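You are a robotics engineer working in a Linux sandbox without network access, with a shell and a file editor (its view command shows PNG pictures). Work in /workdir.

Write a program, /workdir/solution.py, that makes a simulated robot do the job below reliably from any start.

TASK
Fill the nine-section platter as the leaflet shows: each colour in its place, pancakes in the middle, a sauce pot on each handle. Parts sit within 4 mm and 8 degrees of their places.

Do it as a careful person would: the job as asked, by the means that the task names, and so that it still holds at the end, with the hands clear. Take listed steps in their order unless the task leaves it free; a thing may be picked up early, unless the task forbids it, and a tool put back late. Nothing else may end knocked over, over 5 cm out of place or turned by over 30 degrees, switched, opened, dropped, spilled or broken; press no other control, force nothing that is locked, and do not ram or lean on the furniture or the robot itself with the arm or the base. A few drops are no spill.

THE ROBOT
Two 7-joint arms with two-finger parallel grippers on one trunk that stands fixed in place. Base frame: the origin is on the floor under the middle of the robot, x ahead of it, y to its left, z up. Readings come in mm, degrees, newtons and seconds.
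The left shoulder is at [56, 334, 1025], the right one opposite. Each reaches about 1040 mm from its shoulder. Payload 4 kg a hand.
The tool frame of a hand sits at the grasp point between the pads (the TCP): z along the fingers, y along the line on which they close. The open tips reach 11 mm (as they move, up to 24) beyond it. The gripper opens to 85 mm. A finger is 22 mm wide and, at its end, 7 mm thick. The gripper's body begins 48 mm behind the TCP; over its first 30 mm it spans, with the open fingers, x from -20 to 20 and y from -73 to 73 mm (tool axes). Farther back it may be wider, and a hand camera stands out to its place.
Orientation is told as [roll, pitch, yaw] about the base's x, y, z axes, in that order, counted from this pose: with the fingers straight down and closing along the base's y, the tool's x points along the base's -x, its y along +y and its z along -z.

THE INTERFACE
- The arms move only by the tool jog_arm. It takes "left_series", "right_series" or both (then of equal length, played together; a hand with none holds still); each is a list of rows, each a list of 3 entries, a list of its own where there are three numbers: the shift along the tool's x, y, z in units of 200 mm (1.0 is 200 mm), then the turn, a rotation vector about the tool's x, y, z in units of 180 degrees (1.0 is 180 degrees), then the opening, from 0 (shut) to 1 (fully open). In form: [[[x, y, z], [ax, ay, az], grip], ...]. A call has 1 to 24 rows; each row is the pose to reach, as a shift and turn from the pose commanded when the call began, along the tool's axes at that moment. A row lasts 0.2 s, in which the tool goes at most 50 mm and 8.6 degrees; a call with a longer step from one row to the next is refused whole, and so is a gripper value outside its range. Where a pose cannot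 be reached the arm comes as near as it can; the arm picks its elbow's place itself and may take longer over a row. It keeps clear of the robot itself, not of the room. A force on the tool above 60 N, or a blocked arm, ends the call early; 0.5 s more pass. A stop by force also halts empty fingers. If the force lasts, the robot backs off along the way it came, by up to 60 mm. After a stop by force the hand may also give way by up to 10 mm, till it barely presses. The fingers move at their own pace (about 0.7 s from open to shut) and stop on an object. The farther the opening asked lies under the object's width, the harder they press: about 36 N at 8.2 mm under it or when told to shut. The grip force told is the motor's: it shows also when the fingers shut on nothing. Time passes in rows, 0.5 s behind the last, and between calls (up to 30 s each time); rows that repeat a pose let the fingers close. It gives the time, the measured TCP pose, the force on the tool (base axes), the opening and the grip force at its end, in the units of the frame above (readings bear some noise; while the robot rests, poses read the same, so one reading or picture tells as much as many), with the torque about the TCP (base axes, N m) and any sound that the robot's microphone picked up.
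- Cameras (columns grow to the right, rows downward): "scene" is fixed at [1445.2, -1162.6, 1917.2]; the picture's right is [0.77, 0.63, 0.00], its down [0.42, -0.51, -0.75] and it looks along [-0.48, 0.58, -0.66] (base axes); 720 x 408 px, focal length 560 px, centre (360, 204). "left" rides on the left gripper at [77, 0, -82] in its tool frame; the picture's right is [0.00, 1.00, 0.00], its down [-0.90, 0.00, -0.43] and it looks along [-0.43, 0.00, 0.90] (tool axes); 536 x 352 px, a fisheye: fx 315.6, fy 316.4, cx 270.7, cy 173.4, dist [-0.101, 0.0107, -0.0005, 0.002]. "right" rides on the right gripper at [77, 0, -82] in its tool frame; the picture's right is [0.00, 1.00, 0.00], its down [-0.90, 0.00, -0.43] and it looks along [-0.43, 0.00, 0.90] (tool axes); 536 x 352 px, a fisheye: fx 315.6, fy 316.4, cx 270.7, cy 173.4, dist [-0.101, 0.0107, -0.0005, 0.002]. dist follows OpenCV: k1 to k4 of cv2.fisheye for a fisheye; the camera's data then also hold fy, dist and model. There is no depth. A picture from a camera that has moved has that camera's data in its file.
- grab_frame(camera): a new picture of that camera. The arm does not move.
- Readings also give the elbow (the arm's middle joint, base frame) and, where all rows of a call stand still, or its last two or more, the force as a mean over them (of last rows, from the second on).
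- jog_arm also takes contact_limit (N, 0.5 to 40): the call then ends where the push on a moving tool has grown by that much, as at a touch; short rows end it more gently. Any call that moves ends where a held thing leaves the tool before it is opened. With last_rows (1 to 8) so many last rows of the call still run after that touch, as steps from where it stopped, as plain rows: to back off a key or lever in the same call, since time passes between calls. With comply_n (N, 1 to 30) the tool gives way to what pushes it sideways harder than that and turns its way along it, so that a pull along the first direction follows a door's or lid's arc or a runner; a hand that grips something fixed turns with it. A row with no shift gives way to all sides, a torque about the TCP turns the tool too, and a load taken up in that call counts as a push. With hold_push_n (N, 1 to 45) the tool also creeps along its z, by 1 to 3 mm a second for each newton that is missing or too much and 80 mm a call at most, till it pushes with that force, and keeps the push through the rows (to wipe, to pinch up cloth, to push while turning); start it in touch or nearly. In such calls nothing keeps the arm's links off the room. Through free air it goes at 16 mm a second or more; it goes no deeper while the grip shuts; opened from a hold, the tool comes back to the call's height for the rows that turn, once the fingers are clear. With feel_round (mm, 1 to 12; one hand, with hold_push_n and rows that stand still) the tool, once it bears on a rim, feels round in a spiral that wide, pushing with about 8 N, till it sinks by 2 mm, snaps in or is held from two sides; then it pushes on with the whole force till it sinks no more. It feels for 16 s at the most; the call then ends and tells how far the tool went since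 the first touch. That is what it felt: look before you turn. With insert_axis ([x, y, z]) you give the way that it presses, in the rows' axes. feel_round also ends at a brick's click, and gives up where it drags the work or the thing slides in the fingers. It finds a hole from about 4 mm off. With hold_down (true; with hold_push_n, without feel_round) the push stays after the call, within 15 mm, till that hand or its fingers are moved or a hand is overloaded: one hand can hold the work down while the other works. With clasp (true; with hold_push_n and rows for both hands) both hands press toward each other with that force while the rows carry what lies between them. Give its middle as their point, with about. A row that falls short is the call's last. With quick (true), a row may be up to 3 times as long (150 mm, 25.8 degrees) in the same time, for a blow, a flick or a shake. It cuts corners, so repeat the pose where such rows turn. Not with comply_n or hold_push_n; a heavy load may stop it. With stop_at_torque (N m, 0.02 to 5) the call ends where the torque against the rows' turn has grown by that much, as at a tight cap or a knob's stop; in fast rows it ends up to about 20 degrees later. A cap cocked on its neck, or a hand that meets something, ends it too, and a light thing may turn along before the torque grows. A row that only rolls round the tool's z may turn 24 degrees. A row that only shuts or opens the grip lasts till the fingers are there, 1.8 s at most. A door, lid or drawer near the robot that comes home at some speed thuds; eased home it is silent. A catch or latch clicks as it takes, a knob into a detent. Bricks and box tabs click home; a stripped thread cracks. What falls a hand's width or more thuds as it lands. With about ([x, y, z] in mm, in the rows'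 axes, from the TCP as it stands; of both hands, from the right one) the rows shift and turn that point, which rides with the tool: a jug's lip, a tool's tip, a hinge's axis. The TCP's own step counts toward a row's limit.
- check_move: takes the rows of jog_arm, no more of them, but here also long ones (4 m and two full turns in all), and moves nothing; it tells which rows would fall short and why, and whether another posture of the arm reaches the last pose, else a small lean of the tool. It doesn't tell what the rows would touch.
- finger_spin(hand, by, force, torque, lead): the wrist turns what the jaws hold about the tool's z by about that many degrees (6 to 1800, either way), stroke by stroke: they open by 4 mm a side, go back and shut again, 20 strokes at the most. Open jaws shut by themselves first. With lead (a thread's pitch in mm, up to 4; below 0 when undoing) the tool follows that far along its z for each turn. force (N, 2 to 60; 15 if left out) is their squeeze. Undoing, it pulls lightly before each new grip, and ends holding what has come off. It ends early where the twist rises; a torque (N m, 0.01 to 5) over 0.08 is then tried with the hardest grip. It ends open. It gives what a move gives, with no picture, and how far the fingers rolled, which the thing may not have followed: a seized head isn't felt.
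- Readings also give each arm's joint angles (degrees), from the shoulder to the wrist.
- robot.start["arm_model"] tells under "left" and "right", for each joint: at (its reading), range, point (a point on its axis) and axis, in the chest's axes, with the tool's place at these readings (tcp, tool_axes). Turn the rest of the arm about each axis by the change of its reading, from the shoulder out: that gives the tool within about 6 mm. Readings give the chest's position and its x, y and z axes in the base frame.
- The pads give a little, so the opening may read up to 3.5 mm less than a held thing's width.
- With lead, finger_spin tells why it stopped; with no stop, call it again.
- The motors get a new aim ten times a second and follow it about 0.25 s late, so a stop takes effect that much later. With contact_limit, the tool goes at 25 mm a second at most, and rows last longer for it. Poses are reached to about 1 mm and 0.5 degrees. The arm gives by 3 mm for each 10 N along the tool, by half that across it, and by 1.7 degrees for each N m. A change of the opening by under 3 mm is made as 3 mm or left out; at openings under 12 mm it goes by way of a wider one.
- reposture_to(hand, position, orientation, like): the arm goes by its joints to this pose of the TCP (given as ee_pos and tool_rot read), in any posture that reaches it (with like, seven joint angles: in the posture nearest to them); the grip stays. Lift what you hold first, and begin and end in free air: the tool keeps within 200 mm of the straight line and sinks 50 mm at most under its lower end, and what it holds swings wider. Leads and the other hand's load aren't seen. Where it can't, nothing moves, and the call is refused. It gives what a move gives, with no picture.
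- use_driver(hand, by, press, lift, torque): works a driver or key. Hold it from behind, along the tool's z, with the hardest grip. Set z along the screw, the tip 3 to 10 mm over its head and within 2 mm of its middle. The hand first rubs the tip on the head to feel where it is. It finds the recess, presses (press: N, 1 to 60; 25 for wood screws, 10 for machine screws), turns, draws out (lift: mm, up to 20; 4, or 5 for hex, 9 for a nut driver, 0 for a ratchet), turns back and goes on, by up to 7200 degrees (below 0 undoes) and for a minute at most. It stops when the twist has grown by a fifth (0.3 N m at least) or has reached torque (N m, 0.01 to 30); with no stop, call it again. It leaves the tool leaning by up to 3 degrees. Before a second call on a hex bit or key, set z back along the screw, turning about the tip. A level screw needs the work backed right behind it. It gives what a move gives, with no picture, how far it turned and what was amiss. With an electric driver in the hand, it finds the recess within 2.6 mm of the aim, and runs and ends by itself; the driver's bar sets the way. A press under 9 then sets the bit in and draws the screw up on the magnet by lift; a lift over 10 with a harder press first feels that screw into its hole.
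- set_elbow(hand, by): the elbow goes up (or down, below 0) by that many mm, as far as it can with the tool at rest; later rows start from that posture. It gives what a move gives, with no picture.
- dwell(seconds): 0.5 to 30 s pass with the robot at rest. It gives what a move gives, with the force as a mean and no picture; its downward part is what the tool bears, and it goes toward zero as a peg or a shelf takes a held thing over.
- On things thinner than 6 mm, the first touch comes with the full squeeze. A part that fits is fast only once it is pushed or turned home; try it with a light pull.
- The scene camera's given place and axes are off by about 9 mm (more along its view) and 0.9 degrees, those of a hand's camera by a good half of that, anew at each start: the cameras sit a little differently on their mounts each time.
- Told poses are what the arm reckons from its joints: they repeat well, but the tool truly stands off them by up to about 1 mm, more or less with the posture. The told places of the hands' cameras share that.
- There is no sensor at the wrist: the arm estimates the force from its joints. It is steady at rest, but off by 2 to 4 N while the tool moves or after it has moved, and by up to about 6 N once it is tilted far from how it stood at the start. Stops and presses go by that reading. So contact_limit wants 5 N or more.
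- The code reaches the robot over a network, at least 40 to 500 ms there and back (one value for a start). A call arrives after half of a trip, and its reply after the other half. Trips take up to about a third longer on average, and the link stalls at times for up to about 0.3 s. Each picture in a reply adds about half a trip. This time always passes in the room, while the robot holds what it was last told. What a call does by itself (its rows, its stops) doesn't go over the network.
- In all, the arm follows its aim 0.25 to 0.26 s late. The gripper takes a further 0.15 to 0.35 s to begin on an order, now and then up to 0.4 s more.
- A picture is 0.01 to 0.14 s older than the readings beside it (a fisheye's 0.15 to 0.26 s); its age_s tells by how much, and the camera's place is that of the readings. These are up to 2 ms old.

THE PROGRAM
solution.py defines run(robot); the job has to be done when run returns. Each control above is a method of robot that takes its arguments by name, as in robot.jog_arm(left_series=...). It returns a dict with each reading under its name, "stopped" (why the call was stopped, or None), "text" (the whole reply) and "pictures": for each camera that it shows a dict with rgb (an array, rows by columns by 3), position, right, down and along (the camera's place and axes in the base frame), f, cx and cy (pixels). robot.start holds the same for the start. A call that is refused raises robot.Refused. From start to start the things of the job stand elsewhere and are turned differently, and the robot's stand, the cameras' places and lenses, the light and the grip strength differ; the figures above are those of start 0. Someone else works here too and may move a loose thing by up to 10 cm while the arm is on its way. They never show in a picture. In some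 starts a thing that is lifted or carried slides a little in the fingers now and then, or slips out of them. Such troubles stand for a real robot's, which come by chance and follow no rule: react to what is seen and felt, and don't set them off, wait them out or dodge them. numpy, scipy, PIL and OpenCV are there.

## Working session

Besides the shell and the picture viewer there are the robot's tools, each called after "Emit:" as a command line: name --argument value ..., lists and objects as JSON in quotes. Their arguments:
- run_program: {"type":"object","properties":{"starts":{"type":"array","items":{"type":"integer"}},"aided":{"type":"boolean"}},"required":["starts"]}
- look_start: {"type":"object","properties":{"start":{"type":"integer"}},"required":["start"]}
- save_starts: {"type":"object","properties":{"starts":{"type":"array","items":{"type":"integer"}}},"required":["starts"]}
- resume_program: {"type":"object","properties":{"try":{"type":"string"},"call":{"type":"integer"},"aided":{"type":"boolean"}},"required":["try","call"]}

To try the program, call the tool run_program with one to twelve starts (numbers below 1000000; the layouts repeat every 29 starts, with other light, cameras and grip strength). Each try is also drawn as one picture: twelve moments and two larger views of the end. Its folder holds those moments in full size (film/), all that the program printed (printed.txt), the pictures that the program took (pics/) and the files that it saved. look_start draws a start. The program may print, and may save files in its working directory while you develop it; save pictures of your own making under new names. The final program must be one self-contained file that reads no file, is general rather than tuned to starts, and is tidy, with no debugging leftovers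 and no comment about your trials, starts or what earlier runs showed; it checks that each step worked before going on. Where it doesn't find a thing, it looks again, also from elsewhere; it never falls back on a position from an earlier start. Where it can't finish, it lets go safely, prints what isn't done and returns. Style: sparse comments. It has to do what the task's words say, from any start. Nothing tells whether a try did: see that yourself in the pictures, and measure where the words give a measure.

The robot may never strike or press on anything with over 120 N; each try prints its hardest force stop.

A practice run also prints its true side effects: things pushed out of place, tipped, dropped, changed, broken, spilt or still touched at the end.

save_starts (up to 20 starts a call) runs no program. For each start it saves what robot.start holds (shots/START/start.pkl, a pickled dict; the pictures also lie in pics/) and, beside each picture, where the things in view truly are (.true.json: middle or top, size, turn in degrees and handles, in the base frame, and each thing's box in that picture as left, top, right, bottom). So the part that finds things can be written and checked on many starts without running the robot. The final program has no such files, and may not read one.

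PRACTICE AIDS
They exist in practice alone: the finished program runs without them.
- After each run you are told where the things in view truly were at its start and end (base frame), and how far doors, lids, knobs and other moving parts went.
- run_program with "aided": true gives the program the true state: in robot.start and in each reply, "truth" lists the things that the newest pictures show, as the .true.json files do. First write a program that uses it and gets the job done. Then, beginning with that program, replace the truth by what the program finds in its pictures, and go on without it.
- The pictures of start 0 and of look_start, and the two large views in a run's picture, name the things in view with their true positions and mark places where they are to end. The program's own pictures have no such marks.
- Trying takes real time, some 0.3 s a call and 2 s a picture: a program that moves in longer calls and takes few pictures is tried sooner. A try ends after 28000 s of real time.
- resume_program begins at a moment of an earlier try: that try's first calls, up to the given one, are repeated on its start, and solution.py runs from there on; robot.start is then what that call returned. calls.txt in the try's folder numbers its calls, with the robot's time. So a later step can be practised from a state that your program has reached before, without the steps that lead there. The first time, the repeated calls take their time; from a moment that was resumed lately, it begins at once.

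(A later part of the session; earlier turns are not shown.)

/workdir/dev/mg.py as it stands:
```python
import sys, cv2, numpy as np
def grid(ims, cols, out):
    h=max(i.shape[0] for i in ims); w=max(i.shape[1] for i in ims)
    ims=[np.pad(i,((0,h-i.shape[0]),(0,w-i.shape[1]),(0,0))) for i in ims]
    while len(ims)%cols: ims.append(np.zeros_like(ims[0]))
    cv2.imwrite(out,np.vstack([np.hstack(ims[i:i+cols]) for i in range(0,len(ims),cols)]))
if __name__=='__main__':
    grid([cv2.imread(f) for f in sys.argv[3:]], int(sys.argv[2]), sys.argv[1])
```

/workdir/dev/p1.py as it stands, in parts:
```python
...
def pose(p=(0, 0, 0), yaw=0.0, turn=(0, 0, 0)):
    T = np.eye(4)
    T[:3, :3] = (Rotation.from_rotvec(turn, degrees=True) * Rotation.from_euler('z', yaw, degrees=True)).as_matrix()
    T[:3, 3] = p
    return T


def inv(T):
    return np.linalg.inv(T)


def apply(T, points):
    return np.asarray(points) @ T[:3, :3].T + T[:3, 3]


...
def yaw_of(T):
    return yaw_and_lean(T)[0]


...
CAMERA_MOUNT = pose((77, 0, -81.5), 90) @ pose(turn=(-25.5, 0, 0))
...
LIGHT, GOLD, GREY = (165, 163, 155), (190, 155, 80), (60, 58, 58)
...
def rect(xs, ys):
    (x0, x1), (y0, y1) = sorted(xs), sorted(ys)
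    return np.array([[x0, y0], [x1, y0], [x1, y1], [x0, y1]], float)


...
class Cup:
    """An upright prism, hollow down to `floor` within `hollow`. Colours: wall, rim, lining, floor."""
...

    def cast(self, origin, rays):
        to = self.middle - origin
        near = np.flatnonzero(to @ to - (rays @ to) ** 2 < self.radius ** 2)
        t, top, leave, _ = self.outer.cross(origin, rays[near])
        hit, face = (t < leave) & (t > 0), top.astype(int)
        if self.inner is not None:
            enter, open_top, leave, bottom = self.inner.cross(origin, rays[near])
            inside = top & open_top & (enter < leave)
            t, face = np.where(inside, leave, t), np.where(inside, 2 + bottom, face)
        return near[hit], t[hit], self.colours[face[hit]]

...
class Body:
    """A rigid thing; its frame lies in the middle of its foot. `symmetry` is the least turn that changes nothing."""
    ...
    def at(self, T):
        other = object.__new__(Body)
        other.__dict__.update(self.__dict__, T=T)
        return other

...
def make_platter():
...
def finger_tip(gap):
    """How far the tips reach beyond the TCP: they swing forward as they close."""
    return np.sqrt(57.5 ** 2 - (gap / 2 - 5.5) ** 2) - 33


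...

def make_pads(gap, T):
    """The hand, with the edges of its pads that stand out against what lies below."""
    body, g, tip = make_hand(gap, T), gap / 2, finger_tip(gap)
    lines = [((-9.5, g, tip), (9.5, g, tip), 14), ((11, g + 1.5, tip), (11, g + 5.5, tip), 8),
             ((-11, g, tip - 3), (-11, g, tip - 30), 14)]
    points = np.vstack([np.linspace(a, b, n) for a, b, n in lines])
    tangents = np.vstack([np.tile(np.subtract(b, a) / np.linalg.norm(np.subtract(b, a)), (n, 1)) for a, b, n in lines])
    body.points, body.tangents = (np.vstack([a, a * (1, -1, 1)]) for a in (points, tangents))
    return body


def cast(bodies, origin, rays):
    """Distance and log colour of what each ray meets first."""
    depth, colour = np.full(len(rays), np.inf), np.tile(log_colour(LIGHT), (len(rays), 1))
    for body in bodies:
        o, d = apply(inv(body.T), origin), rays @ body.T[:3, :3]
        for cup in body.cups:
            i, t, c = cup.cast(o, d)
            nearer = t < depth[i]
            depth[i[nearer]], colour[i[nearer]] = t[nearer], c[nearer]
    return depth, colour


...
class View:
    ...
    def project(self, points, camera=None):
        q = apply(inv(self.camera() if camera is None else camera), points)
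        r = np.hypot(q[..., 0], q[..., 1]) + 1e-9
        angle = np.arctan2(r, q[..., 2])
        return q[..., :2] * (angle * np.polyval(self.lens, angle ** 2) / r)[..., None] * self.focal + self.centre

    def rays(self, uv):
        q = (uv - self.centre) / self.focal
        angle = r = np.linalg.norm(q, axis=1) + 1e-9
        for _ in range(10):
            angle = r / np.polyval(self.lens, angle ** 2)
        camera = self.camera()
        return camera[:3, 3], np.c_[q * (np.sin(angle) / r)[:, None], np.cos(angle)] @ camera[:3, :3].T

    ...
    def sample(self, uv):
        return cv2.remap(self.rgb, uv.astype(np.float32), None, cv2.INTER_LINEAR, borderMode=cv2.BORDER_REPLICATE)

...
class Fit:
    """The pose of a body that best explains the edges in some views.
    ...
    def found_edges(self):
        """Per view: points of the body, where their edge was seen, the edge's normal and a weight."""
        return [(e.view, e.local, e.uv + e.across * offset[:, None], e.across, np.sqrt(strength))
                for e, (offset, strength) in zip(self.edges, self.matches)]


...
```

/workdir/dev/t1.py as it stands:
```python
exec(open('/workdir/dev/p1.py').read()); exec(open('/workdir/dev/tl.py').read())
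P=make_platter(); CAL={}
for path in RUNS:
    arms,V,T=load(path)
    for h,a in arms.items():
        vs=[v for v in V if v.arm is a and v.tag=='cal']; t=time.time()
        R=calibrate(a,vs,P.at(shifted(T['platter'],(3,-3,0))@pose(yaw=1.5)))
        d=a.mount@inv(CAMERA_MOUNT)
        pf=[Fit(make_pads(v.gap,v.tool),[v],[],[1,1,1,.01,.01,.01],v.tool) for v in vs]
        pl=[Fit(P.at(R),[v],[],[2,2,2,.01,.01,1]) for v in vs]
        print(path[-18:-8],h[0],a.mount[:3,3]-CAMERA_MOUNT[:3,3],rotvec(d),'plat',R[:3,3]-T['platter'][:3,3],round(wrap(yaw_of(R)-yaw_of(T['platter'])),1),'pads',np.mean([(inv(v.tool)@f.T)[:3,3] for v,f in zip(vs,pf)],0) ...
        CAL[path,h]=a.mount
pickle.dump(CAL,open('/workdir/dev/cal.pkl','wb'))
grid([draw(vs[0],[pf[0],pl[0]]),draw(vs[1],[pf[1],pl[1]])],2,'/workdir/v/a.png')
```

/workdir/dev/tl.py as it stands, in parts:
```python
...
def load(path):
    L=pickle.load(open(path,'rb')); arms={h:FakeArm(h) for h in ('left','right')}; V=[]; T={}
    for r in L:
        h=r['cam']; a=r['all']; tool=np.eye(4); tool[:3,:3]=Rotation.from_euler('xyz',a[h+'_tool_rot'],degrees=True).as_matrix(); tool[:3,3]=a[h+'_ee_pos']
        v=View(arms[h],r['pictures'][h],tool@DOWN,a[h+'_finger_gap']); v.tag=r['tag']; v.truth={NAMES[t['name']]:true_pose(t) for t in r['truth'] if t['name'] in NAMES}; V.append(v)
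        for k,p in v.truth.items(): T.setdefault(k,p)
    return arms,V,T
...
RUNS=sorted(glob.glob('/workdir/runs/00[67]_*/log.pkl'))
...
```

View /workdir/v/a.png

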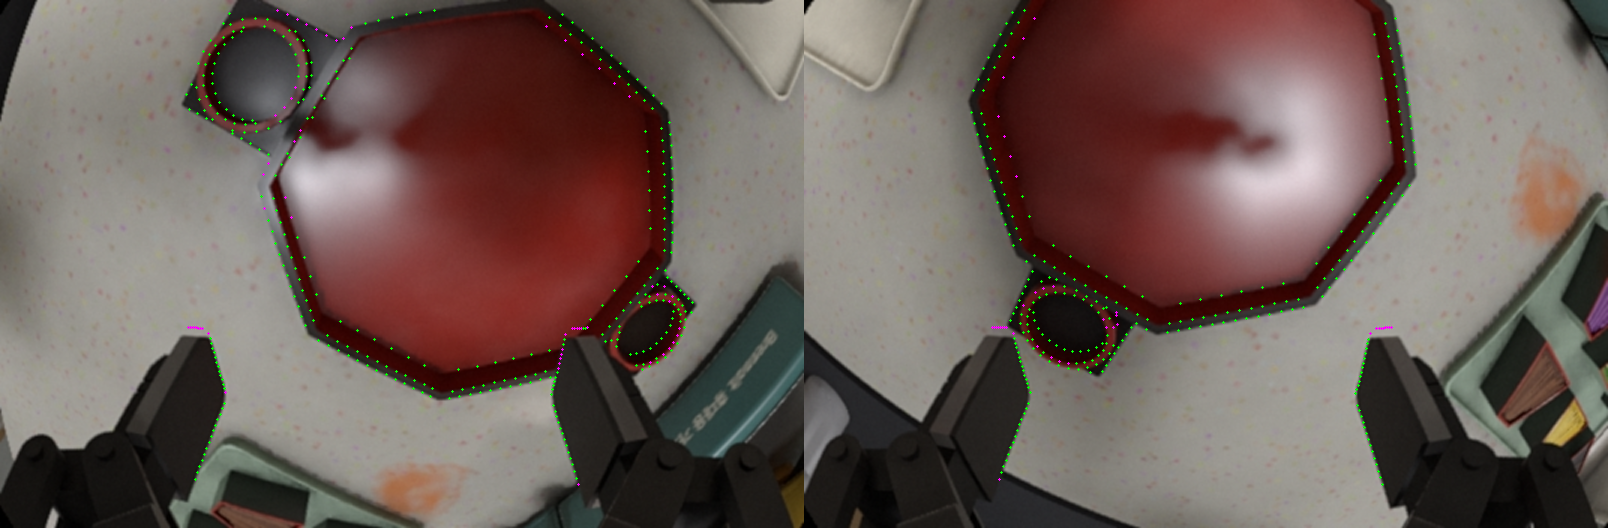

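View /workdir/start0/pics/000_scene.png

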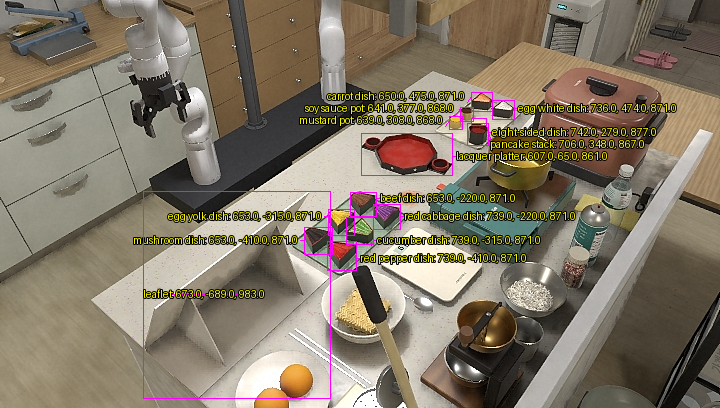

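```bash
cd /workdir && cat > dev/t2.py <<'E'
exec(open('/workdir/dev/p1.py').read()); exec(open('/workdir/dev/tl.py').read())
P=make_platter(); CAL=pickle.load(open('/workdir/dev/cal.pkl','rb'))
def unpack(x): return pose(x[:3]) @ pose(CAMERA_MOUNT[:3, 3], turn=x[3:6]) @ pose(-CAMERA_MOUNT[:3, 3]) @ CAMERA_MOUNT
ims=[];OUT={}
for path in RUNS:
    arms,V,T=load(path)
    for h,a in arms.items():
        a.mount=CAL[path,h]
        vs=[v for v in V if v.arm is a and v.tag in('cal','sweep') and 'platter' in v.truth]
        for it in range(2):
            pl=[Fit(P.at(T['platter']),[v],[],[5,5,5,.5,.5,2]) for v in vs]
            E=[f.found_edges()[0] for f in pl if f.quality>.6 and f.count>80]
            def err(x):
                m=unpack(x); pl=pose(T['platter'][:3,3]+[x[6],x[7],0],yaw_of(T['platter'])+x[8]); out=[x[6:9]*3]
                for view,local,uv,across,w in E: out.append(((view.project(apply(pl,local),view.tool@m)-uv)*across).sum(1)*w)
                return np.concatenate(out)
            x=least_squares(err,np.zeros(9),loss='soft_l1',f_scale=.6).x; a.mount=unpack(x)
        OUT[path,h]=a.mount
        print(path[-18:-8],h[0],len(E),x)
        for v in [v for v in V if v.arm is a and v.tag=='cal'][:1]+[v for v in V if v.arm is a and v.tag=='hover'][:1]:
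          if len(ims)<12:
            s=5; g=v.gap/2; tip=finger_tip(v.gap)
            c=v.project(apply(v.tool,(0,g+3,tip-12))).astype(int)
            x0,y0=c[0]-40,min(c[1]-45,352-110)
            im=cv2.resize((255*(v.rgb[y0:y0+110,x0:x0+80,::-1]/255)**.6).astype(np.uint8),None,fx=s,fy=s,interpolation=cv2.INTER_CUBIC)
            for X in (-11,11):
              for Y in (g,g+7):
                for Z in (tip,tip-37.5):
                    q=v.project(apply(v.tool,(X,Y,Z))); cv2.circle(im,tuple(np.round((q-(x0,y0)+.5)*s-.5).astype(int)),3,(0,255,0),-1)
            ims.append(im)
pickle.dump(OUT,open('/workdir/dev/cal2.pkl','wb'))
grid(ims[:8],4,'/workdir/v/a.png')
E
python3 dev/t2.py
```

```text
06_start13 l 5 [ 3.8   4.35 -2.58 -0.04  0.16 -0.01 -0.23  0.05  0.16]
06_start13 r 3 [-4.12  2.01 10.63  1.31 -0.02 -0.06  1.11  0.06  0.51]
06_start24 l 5 [ -1.39   2.52 -10.69  -0.62   0.35   0.36   0.6    1.94  -0.7 ]
06_start24 r 3 [-3.8  -1.4   5.82  0.41 -0.15 -0.53  0.45  1.49 -0.12]
006_start5 l 4 [ 1.9  -1.13 -4.61 -0.07  0.23  0.65  0.01 -0.01 -0.79]
006_start5 r 5 [ 5.61  1.61 -9.32 -0.22 -0.11 -0.15  0.09 -0.16 -0.29]
07_start16 l 4 [ 5.58  1.12 -1.37  0.09  0.29 -0.19 -0.23  0.8   0.37]
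07_start16 r 5 [-5.98  0.9  -2.73  0.43  0.1  -0.33 -1.82  0.73  0.41]
07_start19 l 4 [ 1.71  6.19  1.34 -0.16  0.25 -0.36  0.08  0.15  0.36]
07_start19 r 5 [-3.66  1.81  1.78  0.79  0.5   0.15 -0.23 -0.06  0.24]
07_start25 l 4 [  3.77   5.49 -10.18  -0.26  -0.04   0.22  -0.38  -0.63  -0.06]
07_start25 r 5 [-3.15 -4.01 -5.97  0.48  0.79 -0.01 -0.72 -0.03  0.34]
07_start27 l 4 [-8.4   2.98  5.4  -0.23 -0.28  0.45 -0.32  0.98 -0.85]
07_start27 r 5 [-7.9   5.97  7.2  -0.1  -0.7  -0.4   0.57  0.54 -0.28]
07_start53 l 5 [-0.42 -1.44  6.29 -0.51  1.09  0.11  0.42 -0.95 -0.47]
07_start53 r 3 [ 2.97  0.99 -1.39  0.59 -0.43 -0.96  0.57  0.1   0.17]
007_start7 l 4 [ 0.53  4.67  4.89 -0.83  0.09  0.52  0.58  0.07 -0.05]
007_start7 r 4 [-8.15  1.57  3.85 -0.37  0.2  -2.38 -1.06  1.42  2.86]
```

View /workdir/v/a.png

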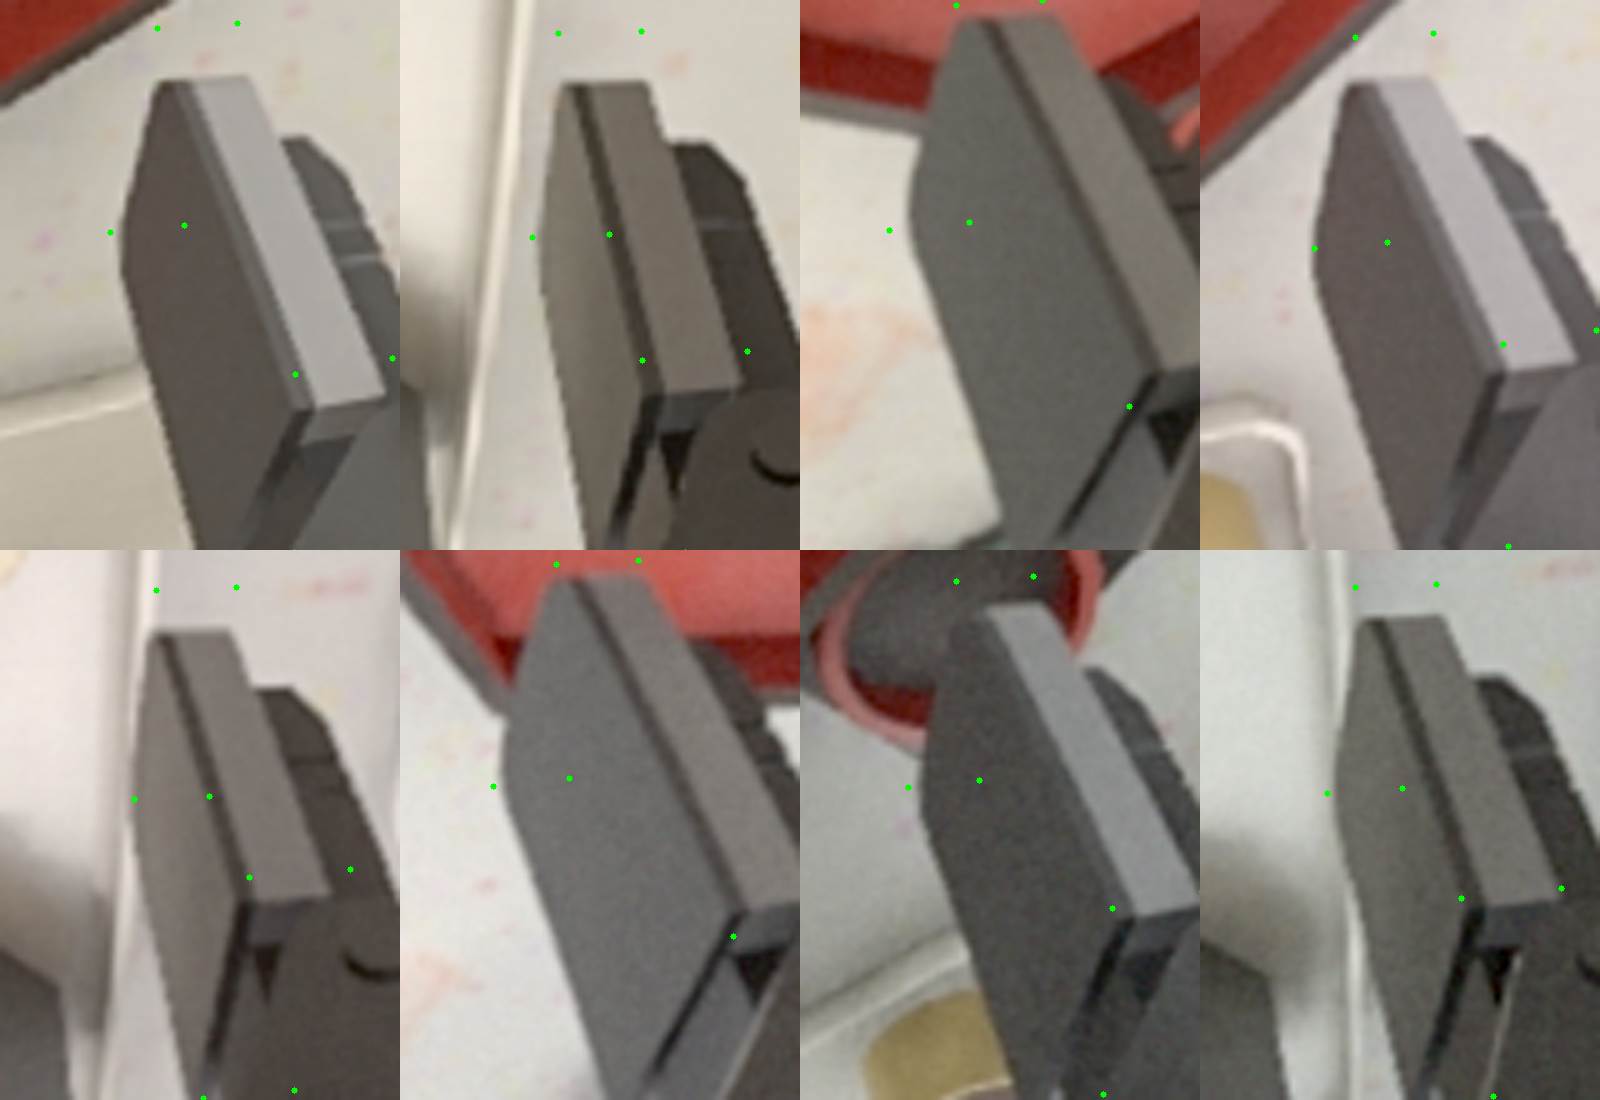

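```bash
cd /workdir && cat > dev/t3.py <<'E'
exec(open('/workdir/dev/p1.py').read()); exec(open('/workdir/dev/tl.py').read())
from scipy.sparse import lil_matrix
P=make_platter(); CAL=pickle.load(open('/workdir/dev/cal2.pkl','rb'))
def unpack(x): return pose(x[:3]) @ pose(CAMERA_MOUNT[:3, 3], turn=x[3:6]) @ pose(-CAMERA_MOUNT[:3, 3]) @ CAMERA_MOUNT
# ray through the silhouette tip edge, and edges of the inner face, per view: report back-projections
def edge_along(v,a,b,n,reach,sign):
    pts=apply(v.tool,np.linspace(a,b,n)); uv=v.project(pts); t=uv[-1]-uv[0]; t/=np.linalg.norm(t); ac=t[::-1]*(1,-1)
    if ac@sign<0: ac=-ac
    off=np.arange(-reach,reach,.25); prof=v.sample(uv[:,None]+ac*off[:,None]).mean(2)
    s=gaussian_filter1d(np.log(prof+20),3,axis=1,order=1); k=s.argmax(1); ok=s.max(1)>.04
    return (uv+ac*off[k][:,None])[ok]
def back(v,uv,axis,val):
    o,d=v.rays(uv); I=inv(v.tool); o=apply(I,o); d=d@v.tool[:3,:3]; t=(val-o[axis])/d[:,axis]; return o+d*t[:,None]
for path in RUNS:
    arms,V,T=load(path)
    for h,a in arms.items():
        a.mount=CAL[path,h]
        for gap in (85,54):
          res={}
          for v in V:
            if v.arm is not a or abs(v.gap-gap)>2: continue
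            g=v.gap/2; tip=finger_tip(v.gap)
            for s in (1,-1):
                u=edge_along(v,(11,s*(g+2.5),tip-3),(11,s*(g+6),tip-3),5,12,np.array([0,-1]))
                if len(u): res.setdefault(('tip',s),[]).extend(back(v,u,0,11)[:,2]-tip)
                u=edge_along(v,(-7,s*g,tip-1),(5,s*g,tip-1),8,9,np.array([-s,0]))
                if len(u): res.setdefault(('end',s),[]).extend(s*back(v,u,2,tip)[:,1]-g)
                u=edge_along(v,(-11,s*g,tip-8),(-11,s*g,tip-30),8,9,np.array([-s,0]))
                if len(u): res.setdefault(('far',s),[]).extend(s*back(v,u,0,-11)[:,1]-g)
          if res: print(path[-18:-8],h[0],gap,' '.join('%s %5.1f %5.1f |'%(k,np.median(res[k,1]),np.median(res[k,-1])) for k in ('tip','end','far')), a.mount[:3,3]-CAMERA_MOUNT[:3,3])
E
python3 dev/t3.py; python3 -c "
import json;print(open('/workdir/runs/007_start7/pics/017_right.json').read())"
```

```text
06_start13 l 85 tip  -6.8  -5.9 | end   0.9   0.7 | far  -0.4  -0.3 | [ 3.8   4.35 -2.58]
06_start13 l 54 tip  -7.0  -6.3 | end   1.3   0.5 | far  -0.2  -0.2 | [ 3.8   4.35 -2.58]
06_start13 r 85 tip  -1.6  -3.1 | end   0.4  -1.2 | far   1.7  -1.2 | [-4.12  2.01 10.63]
06_start24 l 85 tip  -6.6  -5.5 | end  -0.3   1.3 | far  -1.3   0.8 | [ -1.39   2.52 -10.69]
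06_start24 l 54 tip  -6.8  -6.2 | end  -0.5   1.3 | far  -1.2   0.9 | [ -1.39   2.52 -10.69]
06_start24 r 85 tip  -1.6  -2.2 | end  -0.4  -0.6 | far   0.6   0.0 | [-3.8  -1.4   5.82]
006_start5 l 85 tip  -4.7  -3.8 | end   0.7   0.7 | far   0.1   0.5 | [ 1.9  -1.13 -4.61]
006_start5 l 54 tip  -4.6  -4.5 | end   0.4   0.4 | far   0.1   0.3 | [ 1.9  -1.13 -4.61]
006_start5 r 85 tip  -3.9  -4.6 | end   0.9   0.5 | far   0.8   0.1 | [ 5.61  1.61 -9.32]
07_start16 l 85 tip  -4.5  -4.7 | end   0.9   0.7 | far   0.4   0.3 | [ 5.58  1.12 -1.37]
07_start16 l 54 tip  -4.5  -4.9 | end   0.4   0.4 | far   0.2   0.1 | [ 5.58  1.12 -1.37]
07_start16 r 85 tip  -6.7  -7.7 | end   1.0   0.7 | far   0.1  -1.1 | [-5.98  0.9  -2.73]
07_start19 l 85 tip  -4.7  -5.2 | end   0.8   0.8 | far   0.3  -0.1 | [1.71 6.19 1.34]
07_start19 l 54 tip  -5.0  -5.2 | end   0.6   0.5 | far   0.3  -0.1 | [1.71 6.19 1.34]
07_start19 r 85 tip  -6.1  -6.9 | end   1.7   0.7 | far   0.6  -0.9 | [-3.66  1.81  1.78]
07_start25 l 85 tip  -3.5  -2.8 | end   0.5   0.2 | far   0.3   0.5 | [  3.77   5.49 -10.18]
07_start25 l 54 tip  -3.9  -3.4 | end   0.2   0.1 | far   0.3   0.2 | [  3.77   5.49 -10.18]
07_start25 r 85 tip  -5.3  -5.7 | end   0.7   0.3 | far   0.1  -0.4 | [-3.15 -4.01 -5.97]
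07_start27 l 85 tip  -4.4  -3.0 | end   0.4   0.6 | far   0.1   1.0 | [-8.4   2.98  5.4 ]
07_start27 l 54 tip  -4.2  -1.9 | end   0.1   0.4 | far   0.0   0.6 | [-8.4   2.98  5.4 ]
07_start27 r 85 tip  -3.9  -4.5 | end   0.6   0.5 | far   0.6   0.0 | [-7.9   5.97  7.2 ]
07_start53 l 85 tip  -6.9  -6.8 | end   0.6   0.6 | far  -1.1  -0.9 | [-0.42 -1.44  6.29]
07_start53 l 54 tip  -7.4  -7.1 | end   0.4   0.4 | far  -0.7  -0.5 | [-0.42 -1.44  6.29]
07_start53 r 85 tip  -1.9  -3.8 | end   1.1  -0.1 | far   1.8  -0.5 | [ 2.97  0.99 -1.39]
007_start7 l 85 tip  -4.6  -3.3 | end   0.4   0.5 | far  -0.1   0.7 | [0.53 4.67 4.89]
007_start7 l 54 tip  -4.4  -3.7 | end   0.2   0.4 | far  -0.1   0.4 | [0.53 4.67 4.89]
007_start7 r 85 tip  -4.1  -9.5 | end   0.7   1.0 | far   0.6  -1.9 | [-8.15  1.57  3.85]
{"position": [573.0, 91.1, 1061.9], "right": [0.8396, 0.5433, -0.0008], "down": [0.493, -0.7612, 0.4215], "along": [0.2284, -0.3542, -0.9069], "f": 315.6, "cx": 270.7, "cy": 173.4, "fy": 316.4, "dist": [-0.101, 0.0107, -0.0005, 0.002], "model": "fisheye", "age_s": 0.261}
```

```bash
cd /workdir && cat > dev/t4.py <<'E'
exec(open('/workdir/dev/p1.py').read()); exec(open('/workdir/dev/tl.py').read())
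from scipy.sparse import lil_matrix
P=make_platter(); CAL=pickle.load(open('/workdir/dev/cal2.pkl','rb'))
def unpack(x): return pose(x[:3]) @ pose(CAMERA_MOUNT[:3, 3], turn=x[3:6]) @ pose(-CAMERA_MOUNT[:3, 3]) @ CAMERA_MOUNT
def edge_along(v,a,b,n,reach,sign):
    pts=apply(v.tool,np.linspace(a,b,n)); uv=v.project(pts); t=uv[-1]-uv[0]; t/=np.linalg.norm(t); ac=t[::-1]*(1,-1)
    if ac@sign<0: ac=-ac
    off=np.arange(-reach,reach,.125); prof=v.sample(uv[:,None]+ac*off[:,None]).mean(2)
    s=gaussian_filter1d(prof,6,axis=1,order=1); k=s.argmax(1); ok=s.max(1)>2.5
    return (uv+ac*off[k][:,None])[ok]
def back(v,m,uv,axis,val):
    v.arm.mount=m
    o,d=v.rays(uv); I=inv(v.tool); o=apply(I,o); d=d@v.tool[:3,:3]; t=(val-o[axis])/d[:,axis]; return o+d*t[:,None]
D=[]
for path in RUNS:
    arms,V,T=load(path)
    for h,a in arms.items():
        a.mount=CAL[path,h]; obs=[]
        for v in V:
            if v.arm is not a or v.tag=='held': continue
            g=v.gap/2; tip=finger_tip(v.gap)
            for s in (1,-1):
                obs.append((v,'tip',s,edge_along(v,(11,s*(g+2.5),tip-4.7),(11,s*(g+6),tip-4.7),5,12,np.array([0,-1]))))
                obs.append((v,'end',s,edge_along(v,(-5,s*g,tip-1),(5,s*g,tip-1),8,9,np.array([-s,0]))))
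                obs.append((v,'far',s,edge_along(v,(-11,s*g,tip-8),(-11,s*g,tip-30),8,9,np.array([-s,0]))))
        vs=[v for v in V if v.arm is a and v.tag in('cal',) and 'platter' in v.truth]
        pl=[Fit(P.at(T['platter']),[v],[],[3,3,3,.5,.5,2]) for v in vs]
        D.append((path[-18:-8]+h[0],[o for o in obs if len(o[3])],[f.found_edges()[0] for f in pl if f.quality>.6],T['platter']))
def err1(d,x,G,zfree):
    _,obs,E,T=d; m=unpack(x); pl=pose(T[:3,3]+[x[6],x[7],x[9]],yaw_of(T)+x[8]); out=[x[:6]/(12,12,12,1,1,1),x[9:]*(0 if zfree else 3)]
    for view,local,uv,across,w in E: out.append(((view.project(apply(pl,local),view.tool@m)-uv)*across).sum(1)*w)
    for v,k,s,u in obs:
        g=v.gap/2; tip=finger_tip(v.gap)
        if k=='tip': r=(back(v,m,u,0,11)[:,2]-tip-G[0])*1.5
        if k=='end': r=(s*back(v,m,u,2,tip+G[1])[:,1]-g-G[3])*2.5
        if k=='far': r=(s*back(v,m,u,0,-11+G[2])[:,1]-g-G[3])*2.5
        out.append(r*.6)
    return np.concatenate(out)
G=np.array([-4.7,0,0,0.4]); X=[np.zeros(10) for d in D]
for it in range(3):
    H=np.eye(4)*.05; b=np.zeros(4)
    for i,d in enumerate(D):
        X[i]=least_squares(lambda x:err1(d,x,G,False),X[i],loss='soft_l1',f_scale=.6).x
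        f=lambda z:err1(d,z[:10],z[10:],False); z=np.r_[X[i],G]; r=f(z); J=np.stack([(f(z+1e-3*e)-r)/1e-3 for e in np.eye(14)],1); w=1/(1+(r/.6)**2)
        A=J.T@(J*w[:,None]); g=J.T@(w*r); K=A[10:,:10]@np.linalg.inv(A[:10,:10]); H+=A[10:,10:]-K@A[:10,10:]; b+=g[10:]-K@g[:10]
    G=G-np.linalg.solve(H,b); print(G,np.sqrt(np.diag(np.linalg.inv(H))))
for i,d in enumerate(D):
    x=least_squares(lambda x:err1(d,x,G,True),X[i],loss='soft_l1',f_scale=.6).x; print(d[0],x,np.median(np.abs(err1(d,x,G,True))).round(2))
E
time python3 dev/t4.py
```

```text
[-4.5  -1.22  0.42 -0.06] [0.17 0.22 0.16 0.07]
[-4.53 -1.33  0.41 -0.11] [0.17 0.21 0.15 0.07]
[-4.55 -1.33  0.38 -0.11] [0.17 0.21 0.15 0.07]
06_start13l [ 5.67  3.82 -1.08 -0.03 -0.53 -0.31 -0.61 -0.35  0.42  0.35] 0.33
06_start13r [-4.27  2.08  8.33  1.11  0.03  0.85  2.43 -1.33 -0.39  2.22] 0.5
06_start24l [  0.26   3.82 -10.09  -0.23  -0.12   0.15   0.34   1.84  -0.47   0.37] 0.23
06_start24r [-3.87 -1.16  3.25  0.38 -0.13 -0.23  0.91  0.97 -0.42  2.54] 0.3
006_start5l [ 1.49 -1.64 -4.72 -0.08  0.34  0.3   0.02  0.05 -0.45 -0.07] 0.18
006_start5r [ 4.93  1.74 -9.5  -0.3   0.05  0.16  0.07 -0.22 -0.63 -0.09] 0.22
07_start16l [ 5.18  1.16 -1.2   0.07  0.39 -0.12 -0.31  0.74  0.32 -0.27] 0.2
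07_start16r [-3.7   1.09 -1.34  0.37 -0.6   0.12 -1.84  0.74  0.11 -0.41] 0.32
07_start19l [ 1.8   6.15  1.61 -0.21  0.23 -0.23  0.06  0.11  0.23 -0.22] 0.18
07_start19r [-2.61  1.01  3.18  0.53  0.19  0.29 -0.29 -0.05  0.1  -0.89] 0.2
07_start25l [  3.18   4.78 -11.02  -0.31   0.11  -0.12  -0.13  -0.16   0.31   0.65] 0.18
07_start25r [-1.88 -4.05 -5.76  0.43  0.42  0.17 -0.74 -0.01  0.2   0.39] 0.21
07_start27l [-8.88  2.48  4.71 -0.2  -0.17 -0.1  -0.36  0.95 -0.3   0.52] 0.21
07_start27r [-8.01  5.98  6.81 -0.17 -0.7  -0.16  0.58  0.51 -0.51  0.37] 0.22
07_start53l [ 2.95 -1.61  7.67 -0.52  0.02 -0.02  0.17 -1.36 -0.42  0.85] 0.25
07_start53r [ 1.94  1.9  -2.53  0.48 -0.17  0.16  2.21 -1.88 -0.95  0.86] 0.38
007_start7l [ 0.41  3.79  4.42 -0.84  0.13 -0.11  0.58  0.06  0.57  0.38] 0.31
007_start7r [-5.93  5.23  5.03 -0.2  -0.53  0.23 -0.16  0.2   0.36  0.02] 0.42
real	0m34.757s
user	1m2.722s
sys	0m0.435s
```

```bash
cd /workdir && python3 - <<'E'
s=open('dev/p1.py').read()
a=s.index('def make_pads'); b=s.index('def cast(')
s=s[:a]+'''def make_pads(gap, T):
    """The pads with their rounded ends, and those of their edges that stand out against what lies below."""
    g, end, corner = gap / 2 - 0.1, finger_tip(gap) - 1.3, finger_tip(gap) - 4.55
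    cups = [Cup(rect(xs, (s * g, s * (g + 7.4))), end - 36, z, [GREY])
            for s in (1, -1) for xs, z in (((-10.6, 11), corner), ((-7, 6), end))]
    body = Body('hand', 'hand', cups, spacing=0, T=T)
    lines = [((-5.5, g, end), (5, g, end), 12), ((11, g + 1.5, corner), (11, g + 6, corner), 12),
             ((-10.6, g, end - 7), (-10.6, g, end - 29), 14)]
    points = np.vstack([np.linspace(a, b, n) for a, b, n in lines])
    tangents = np.vstack([np.tile(np.subtract(b, a) / np.linalg.norm(np.subtract(b, a)), (n, 1)) for a, b, n in lines])
    body.points, body.tangents = (np.vstack([a, a * (1, -1, 1)]) for a in (points, tangents))
    return body


'''+s[b:]
open('dev/p1.py','w').write(s)
E
export OMP_NUM_THREADS=1 OPENBLAS_NUM_THREADS=1; time python3 dev/t1.py
cat > dev/t5.py <<'E'
exec(open('/workdir/dev/p1.py').read()); exec(open('/workdir/dev/tl.py').read())
ims=[]
for path in RUNS:
    arms,V,T=load(path)
    for v in V:
        if v.tag=='leaf': ims.append(v.rgb[...,::-1].astype(np.uint8)); print(path,T.get('leaflet')[:3,3],yaw_of(T['leaflet']),v.tool[:3,3])
grid(ims[:9],3,'/workdir/v/a.png')
E
python3 dev/t5.py
```

```text
Traceback (most recent call last):
  File "/workdir/dev/t1.py", line 1, in <module>
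    exec(open('/workdir/dev/p1.py').read()); exec(open('/workdir/dev/tl.py').read())
    ~~~~^^^^^^^^^^^^^^^^^^^^^^^^^^^^^^^^^^^
  File "<string>", line 282
    def distance(self, points):
                               ^
IndentationError: unindent does not match any outer indentation level

real	0m0.032s
user	0m0.027s
sys	0m0.004s
Traceback (most recent call last):
  File "/workdir/dev/t5.py", line 1, in <module>
    exec(open('/workdir/dev/p1.py').read()); exec(open('/workdir/dev/tl.py').read())
    ~~~~^^^^^^^^^^^^^^^^^^^^^^^^^^^^^^^^^^^
  File "<string>", line 282
    def distance(self, points):
                               ^
IndentationError: unindent does not match any outer indentation level
```

View /workdir/v/a.png

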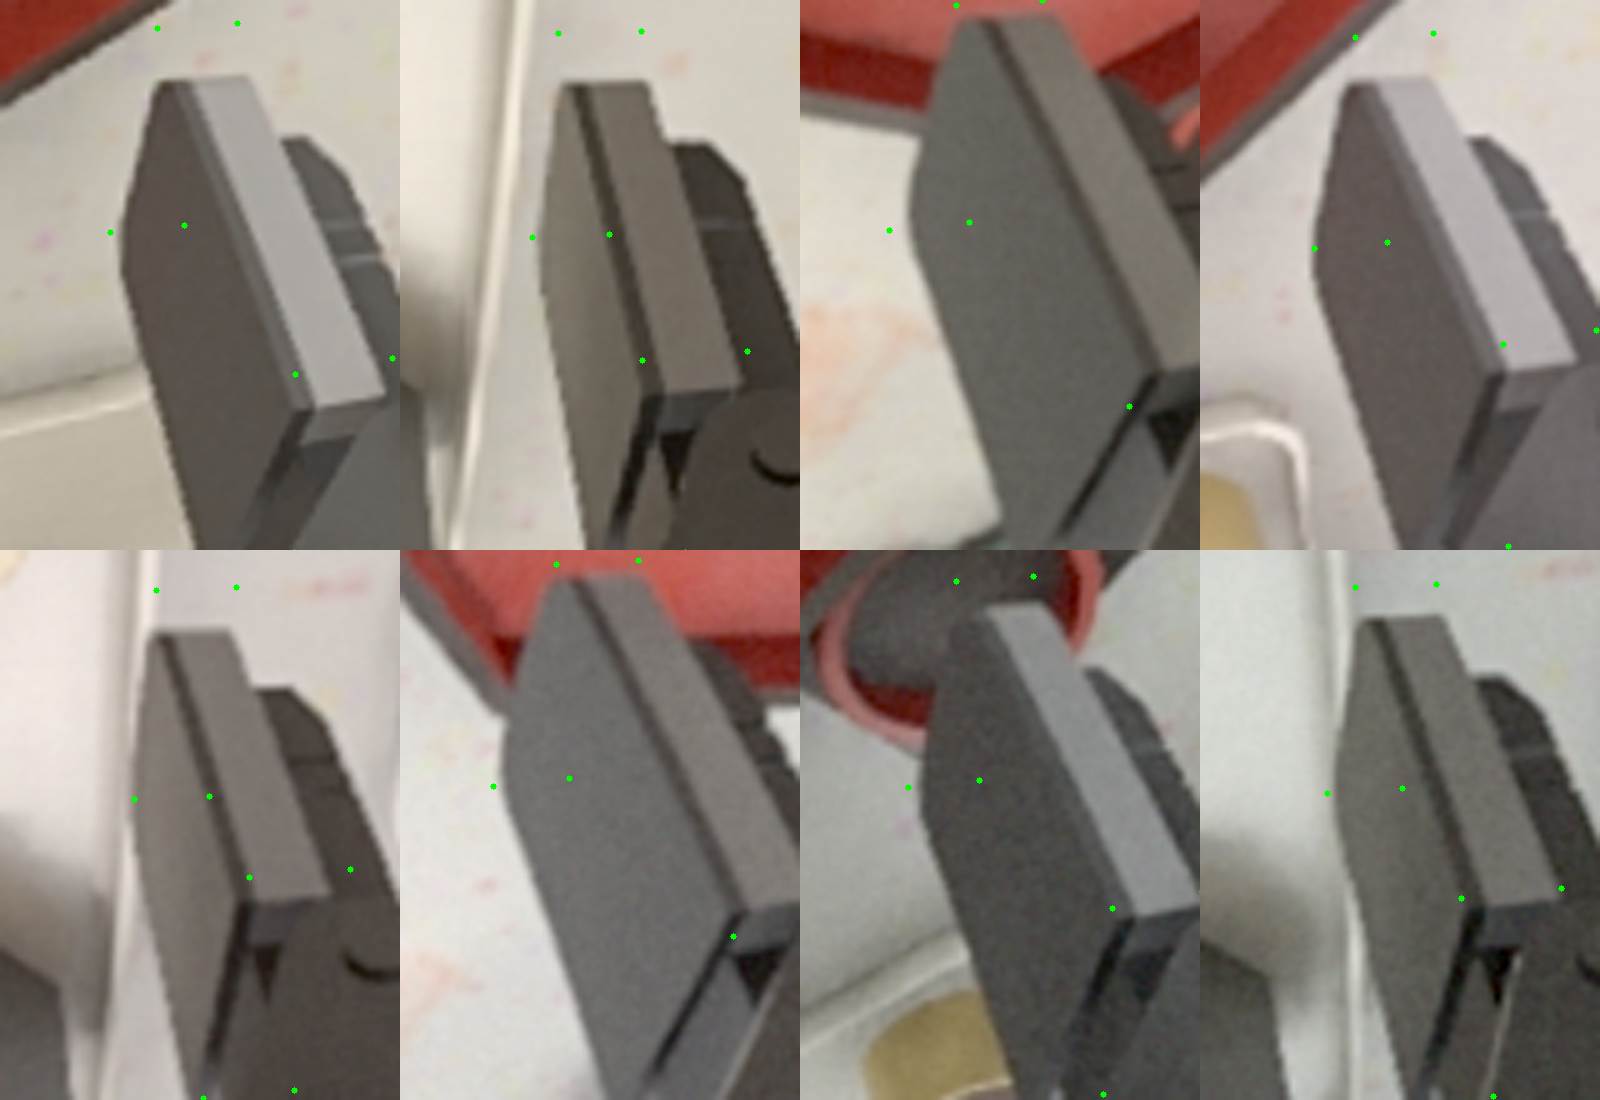

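```bash
cd /workdir && python3 - <<'E'
s=open('dev/p1.py').read()
a=s.index('def cast(self',s.index('def make_pads')); b=s.index('def cast(bodies')
s=s[:a]+s[b:]
open('dev/p1.py','w').write(s)
E
export OMP_NUM_THREADS=1 OPENBLAS_NUM_THREADS=1; wc dev/p1.py; python3 dev/t1.py;python3 dev/t5.py
```

```text
  478  2810 21982 dev/p1.py
06_start13 l [ 5.73  3.68 -1.  ] [-0.02 -0.55 -0.4 ] plat [-0.61 -0.33  0.31] 0.5 pads [-0.04  0.01  0.03] q [1.   1.   0.95 0.9  0.9  0.94] scat [0.24 0.73 0.51] 0.8
06_start13 r [-4.28  1.6   8.58] [ 1.13 -0.01  0.57] plat [ 2.38 -1.02  1.85] -0.1 pads [-0.02  0.01  0.04] q [0.89 0.79 0.69 0.82 0.86 0.78] scat [1.26 0.62 0.51] 0.7
06_start24 l [  0.13   3.87 -10.04] [-0.22 -0.08  0.16] plat [0.35 1.84 0.23] -0.5 pads [-0.01 -0.01  0.02] q [1.   1.   1.   0.91 0.88 0.93] scat [0.08 0.12 0.07] 0.8
06_start24 r [-4.   -1.37  3.4 ] [ 0.36 -0.1  -0.33] plat [0.69 1.16 2.35] -0.3 pads [ 0.03  0.01 -0.01] q [0.77 0.88 0.67 0.8  0.81 0.8 ] scat [0.13 0.27 0.28] 0.7
006_start5 l [ 1.37 -1.82 -4.58] [-0.1   0.37  0.21] plat [ 0.02  0.06 -0.26] -0.4 pads [0.03 0.   0.02] q [0.76 0.85 0.78 0.92 0.92 0.95] scat [0.06 0.12 0.1 ] 0.7
006_start5 r [ 4.82  1.59 -9.27] [-0.32  0.08  0.1 ] plat [ 0.07 -0.19 -0.36] -0.6 pads [ 0.02  0.01 -0.02] q [1.   1.   0.96 0.89 0.93 0.87] scat [0.13 0.2  0.17] 0.7
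07_start16 l [ 4.96  1.1  -1.13] [ 0.06  0.44 -0.13] plat [-0.31  0.79 -0.4 ] 0.3 pads [ 0.05  0.   -0.05] q [0.78 1.   0.93 0.91 0.91 0.88] scat [0.21 0.37 0.26] 0.7
07_start16 r [-3.71  0.77 -1.13] [ 0.32 -0.6  -0.  ] plat [-1.84  0.85 -0.55] 0.2 pads [-0.02  0.    0.03] q [0.7  1.   0.63 0.86 0.91 0.9 ] scat [0.25 0.49 0.16] 0.7
07_start19 l [1.77 5.89 1.69] [-0.24  0.24 -0.35] plat [ 0.08  0.17 -0.29] 0.3 pads [ 0. -0. -0.] q [0.98 1.   0.99 0.87 0.88 0.92] scat [0.1  0.09 0.2 ] 0.7
07_start19 r [-2.72  0.82  3.4 ] [0.51 0.21 0.21] plat [-0.31  0.02 -1.09] 0.2 pads [ 0.01  0.01 -0.  ] q [0.95 0.99 0.8  0.87 0.92 0.9 ] scat [0.04 0.15 0.04] 0.6
07_start25 l [  2.94   4.69 -11.02] [-0.32  0.16 -0.17] plat [-0.09 -0.06  0.6 ] 0.4 pads [ 0.05  0.01 -0.06] q [0.77 1.   0.9  0.95 0.92 0.86] scat [0.11 0.21 0.31] 0.7
07_start25 r [-1.95 -4.23 -5.54] [0.4  0.43 0.08] plat [-0.77  0.06  0.19] 0.3 pads [-0.02  0.    0.01] q [0.7  1.   0.67 0.86 0.91 0.9 ] scat [0.15 0.19 0.17] 0.7
07_start27 l [-9.13  2.54  4.97] [-0.2  -0.1  -0.06] plat [-0.35  0.99  0.1 ] -0.3 pads [0.03 0.   0.  ] q [0.87 0.68 0.93 0.89 0.81 0.85] scat [0.03 0.06 0.06] 0.7
07_start27 r [-8.2   5.89  6.97] [-0.19 -0.65 -0.19] plat [0.58 0.56 0.12] -0.5 pads [ 0.02 -0.   -0.01] q [0.91 0.98 0.93 0.83 0.83 0.85] scat [0.04 0.04 0.06] 0.8
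07_start53 l [ 3.02 -1.59  7.63] [-0.53  0.    0.01] plat [ 0.2  -1.34  0.93] -0.5 pads [-0.09  0.    0.06] q [1.   1.   1.   0.92 0.9  0.93] scat [0.43 0.19 0.26] 0.9
07_start53 r [ 1.45  1.21 -2.32] [ 0.43 -0.04 -0.15] plat [ 1.64 -1.33  0.47] -0.7 pads [ 0.12  0.05 -0.07] q [0.8  0.88 0.72 0.86 0.85 0.82] scat [0.06 0.4  0.52] 0.7
007_start7 l [0.2  3.94 4.55] [-0.8   0.17 -0.06] plat [0.49 0.11 0.01] 0.5 pads [ 0.03  0.01 -0.01] q [0.84 1.   0.8  0.88 0.85 0.89] scat [0.21 0.1  0.79] 0.9
007_start7 r [-5.9   5.01  5.12] [-0.23 -0.54  0.14] plat [-0.15  0.29 -0.05] 0.5 pads [-0.01  0.    0.03] q [0.75 0.99 0.8  0.85 0.87 0.87] scat [0.56 0.67 0.49] 0.8
/workdir/runs/006_start13/log.pkl [ 626. -577.  850.] -99.0 [ 449.2 -619.7 1130.3]
/workdir/runs/006_start24/log.pkl [ 696. -582.  850.] -89.99999999999999 [ 450.  -619.8 1130.4]
/workdir/runs/006_start5/log.pkl [ 696. -732.  850.] -89.99999999999999 [ 449.2 -620.8 1129.5]
/workdir/runs/007_start16/log.pkl [ 696. -782.  850.] -89.99999999999999 [ 450.4 -650.1 1131.1]
/workdir/runs/007_start19/log.pkl [ 696. -732.  850.] -89.99999999999999 [ 449.6 -649.9 1130.2]
/workdir/runs/007_start25/log.pkl [ 668. -787.  850.] -89.99999999999999 [ 450.  -649.8 1130.9]
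/workdir/runs/007_start27/log.pkl [ 683. -680.  850.] -89.00000000000001 [ 450.7 -649.  1130.3]
/workdir/runs/007_start53/log.pkl [ 696. -582.  850.] -89.99999999999999 [ 451.1 -649.2 1128.8]
/workdir/runs/007_start7/log.pkl [ 657. -716.  850.] -84.0 [ 449.6 -650.3 1130.7]
```

View /workdir/v/a.png

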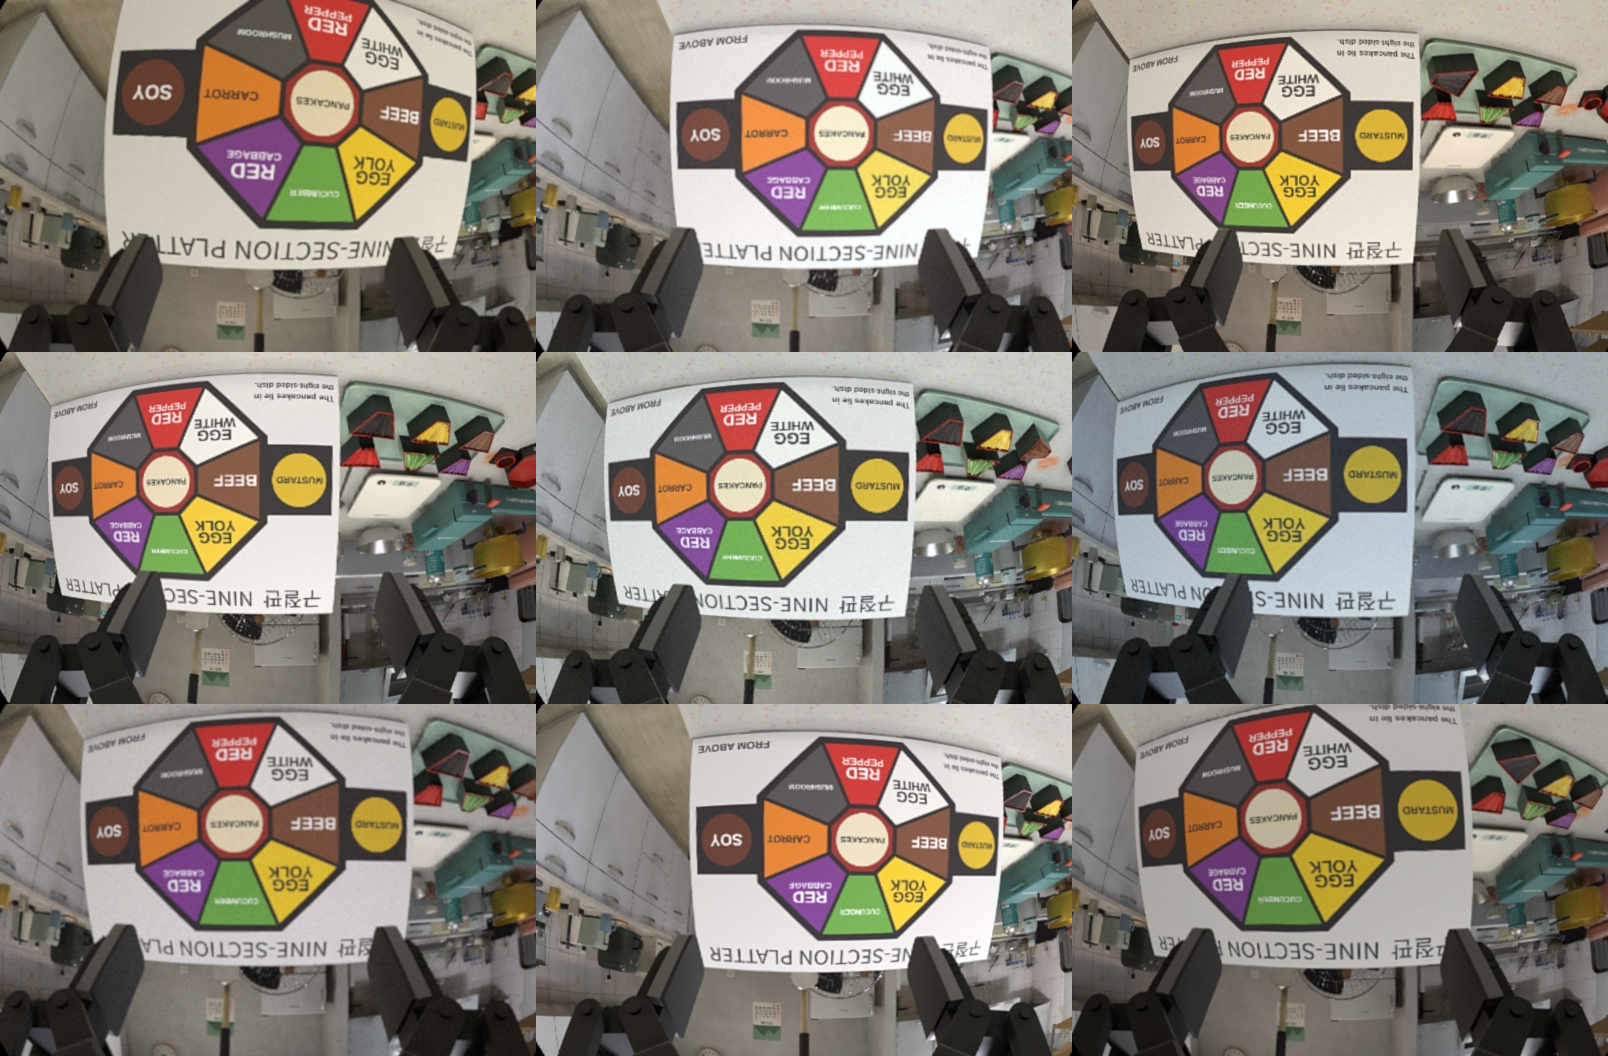

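```bash
cd /workdir && cat > dev/t5.py <<'E'
exec(open('/workdir/dev/p1.py').read()); exec(open('/workdir/dev/tl.py').read())
CAL=pickle.load(open('/workdir/dev/cal.pkl','rb'))
ims=[]
for path in [RUNS[1],RUNS[6]]:
    arms,V,T=load(path)
    for h in arms: arms[h].mount=CAL[path,h]
    for v in V:
        if v.tag=='leaf':
            L=T['leaflet']@pose(yaw=90)@pose((-96,0,0),turn=(0,27,0))
            u,w=np.meshgrid(np.arange(230,-230,-.5),np.arange(320,-20,-.5))
            im=v.sample(v.project(apply(L,np.stack([0*u,u,w],-1))))[...,::-1].astype(np.uint8).copy()
            for k in range(-200,201,50): cv2.line(im,(460-2*k,0),(460-2*k,680),(255,128,0),1)
            for k in range(0,301,50): cv2.line(im,(0,640-2*k),(920,640-2*k),(255,128,0),1)
            ims.append(im)
grid(ims,2,'/workdir/v/a.png')
E
python3 dev/t5.py
```

```text
(no output)
```

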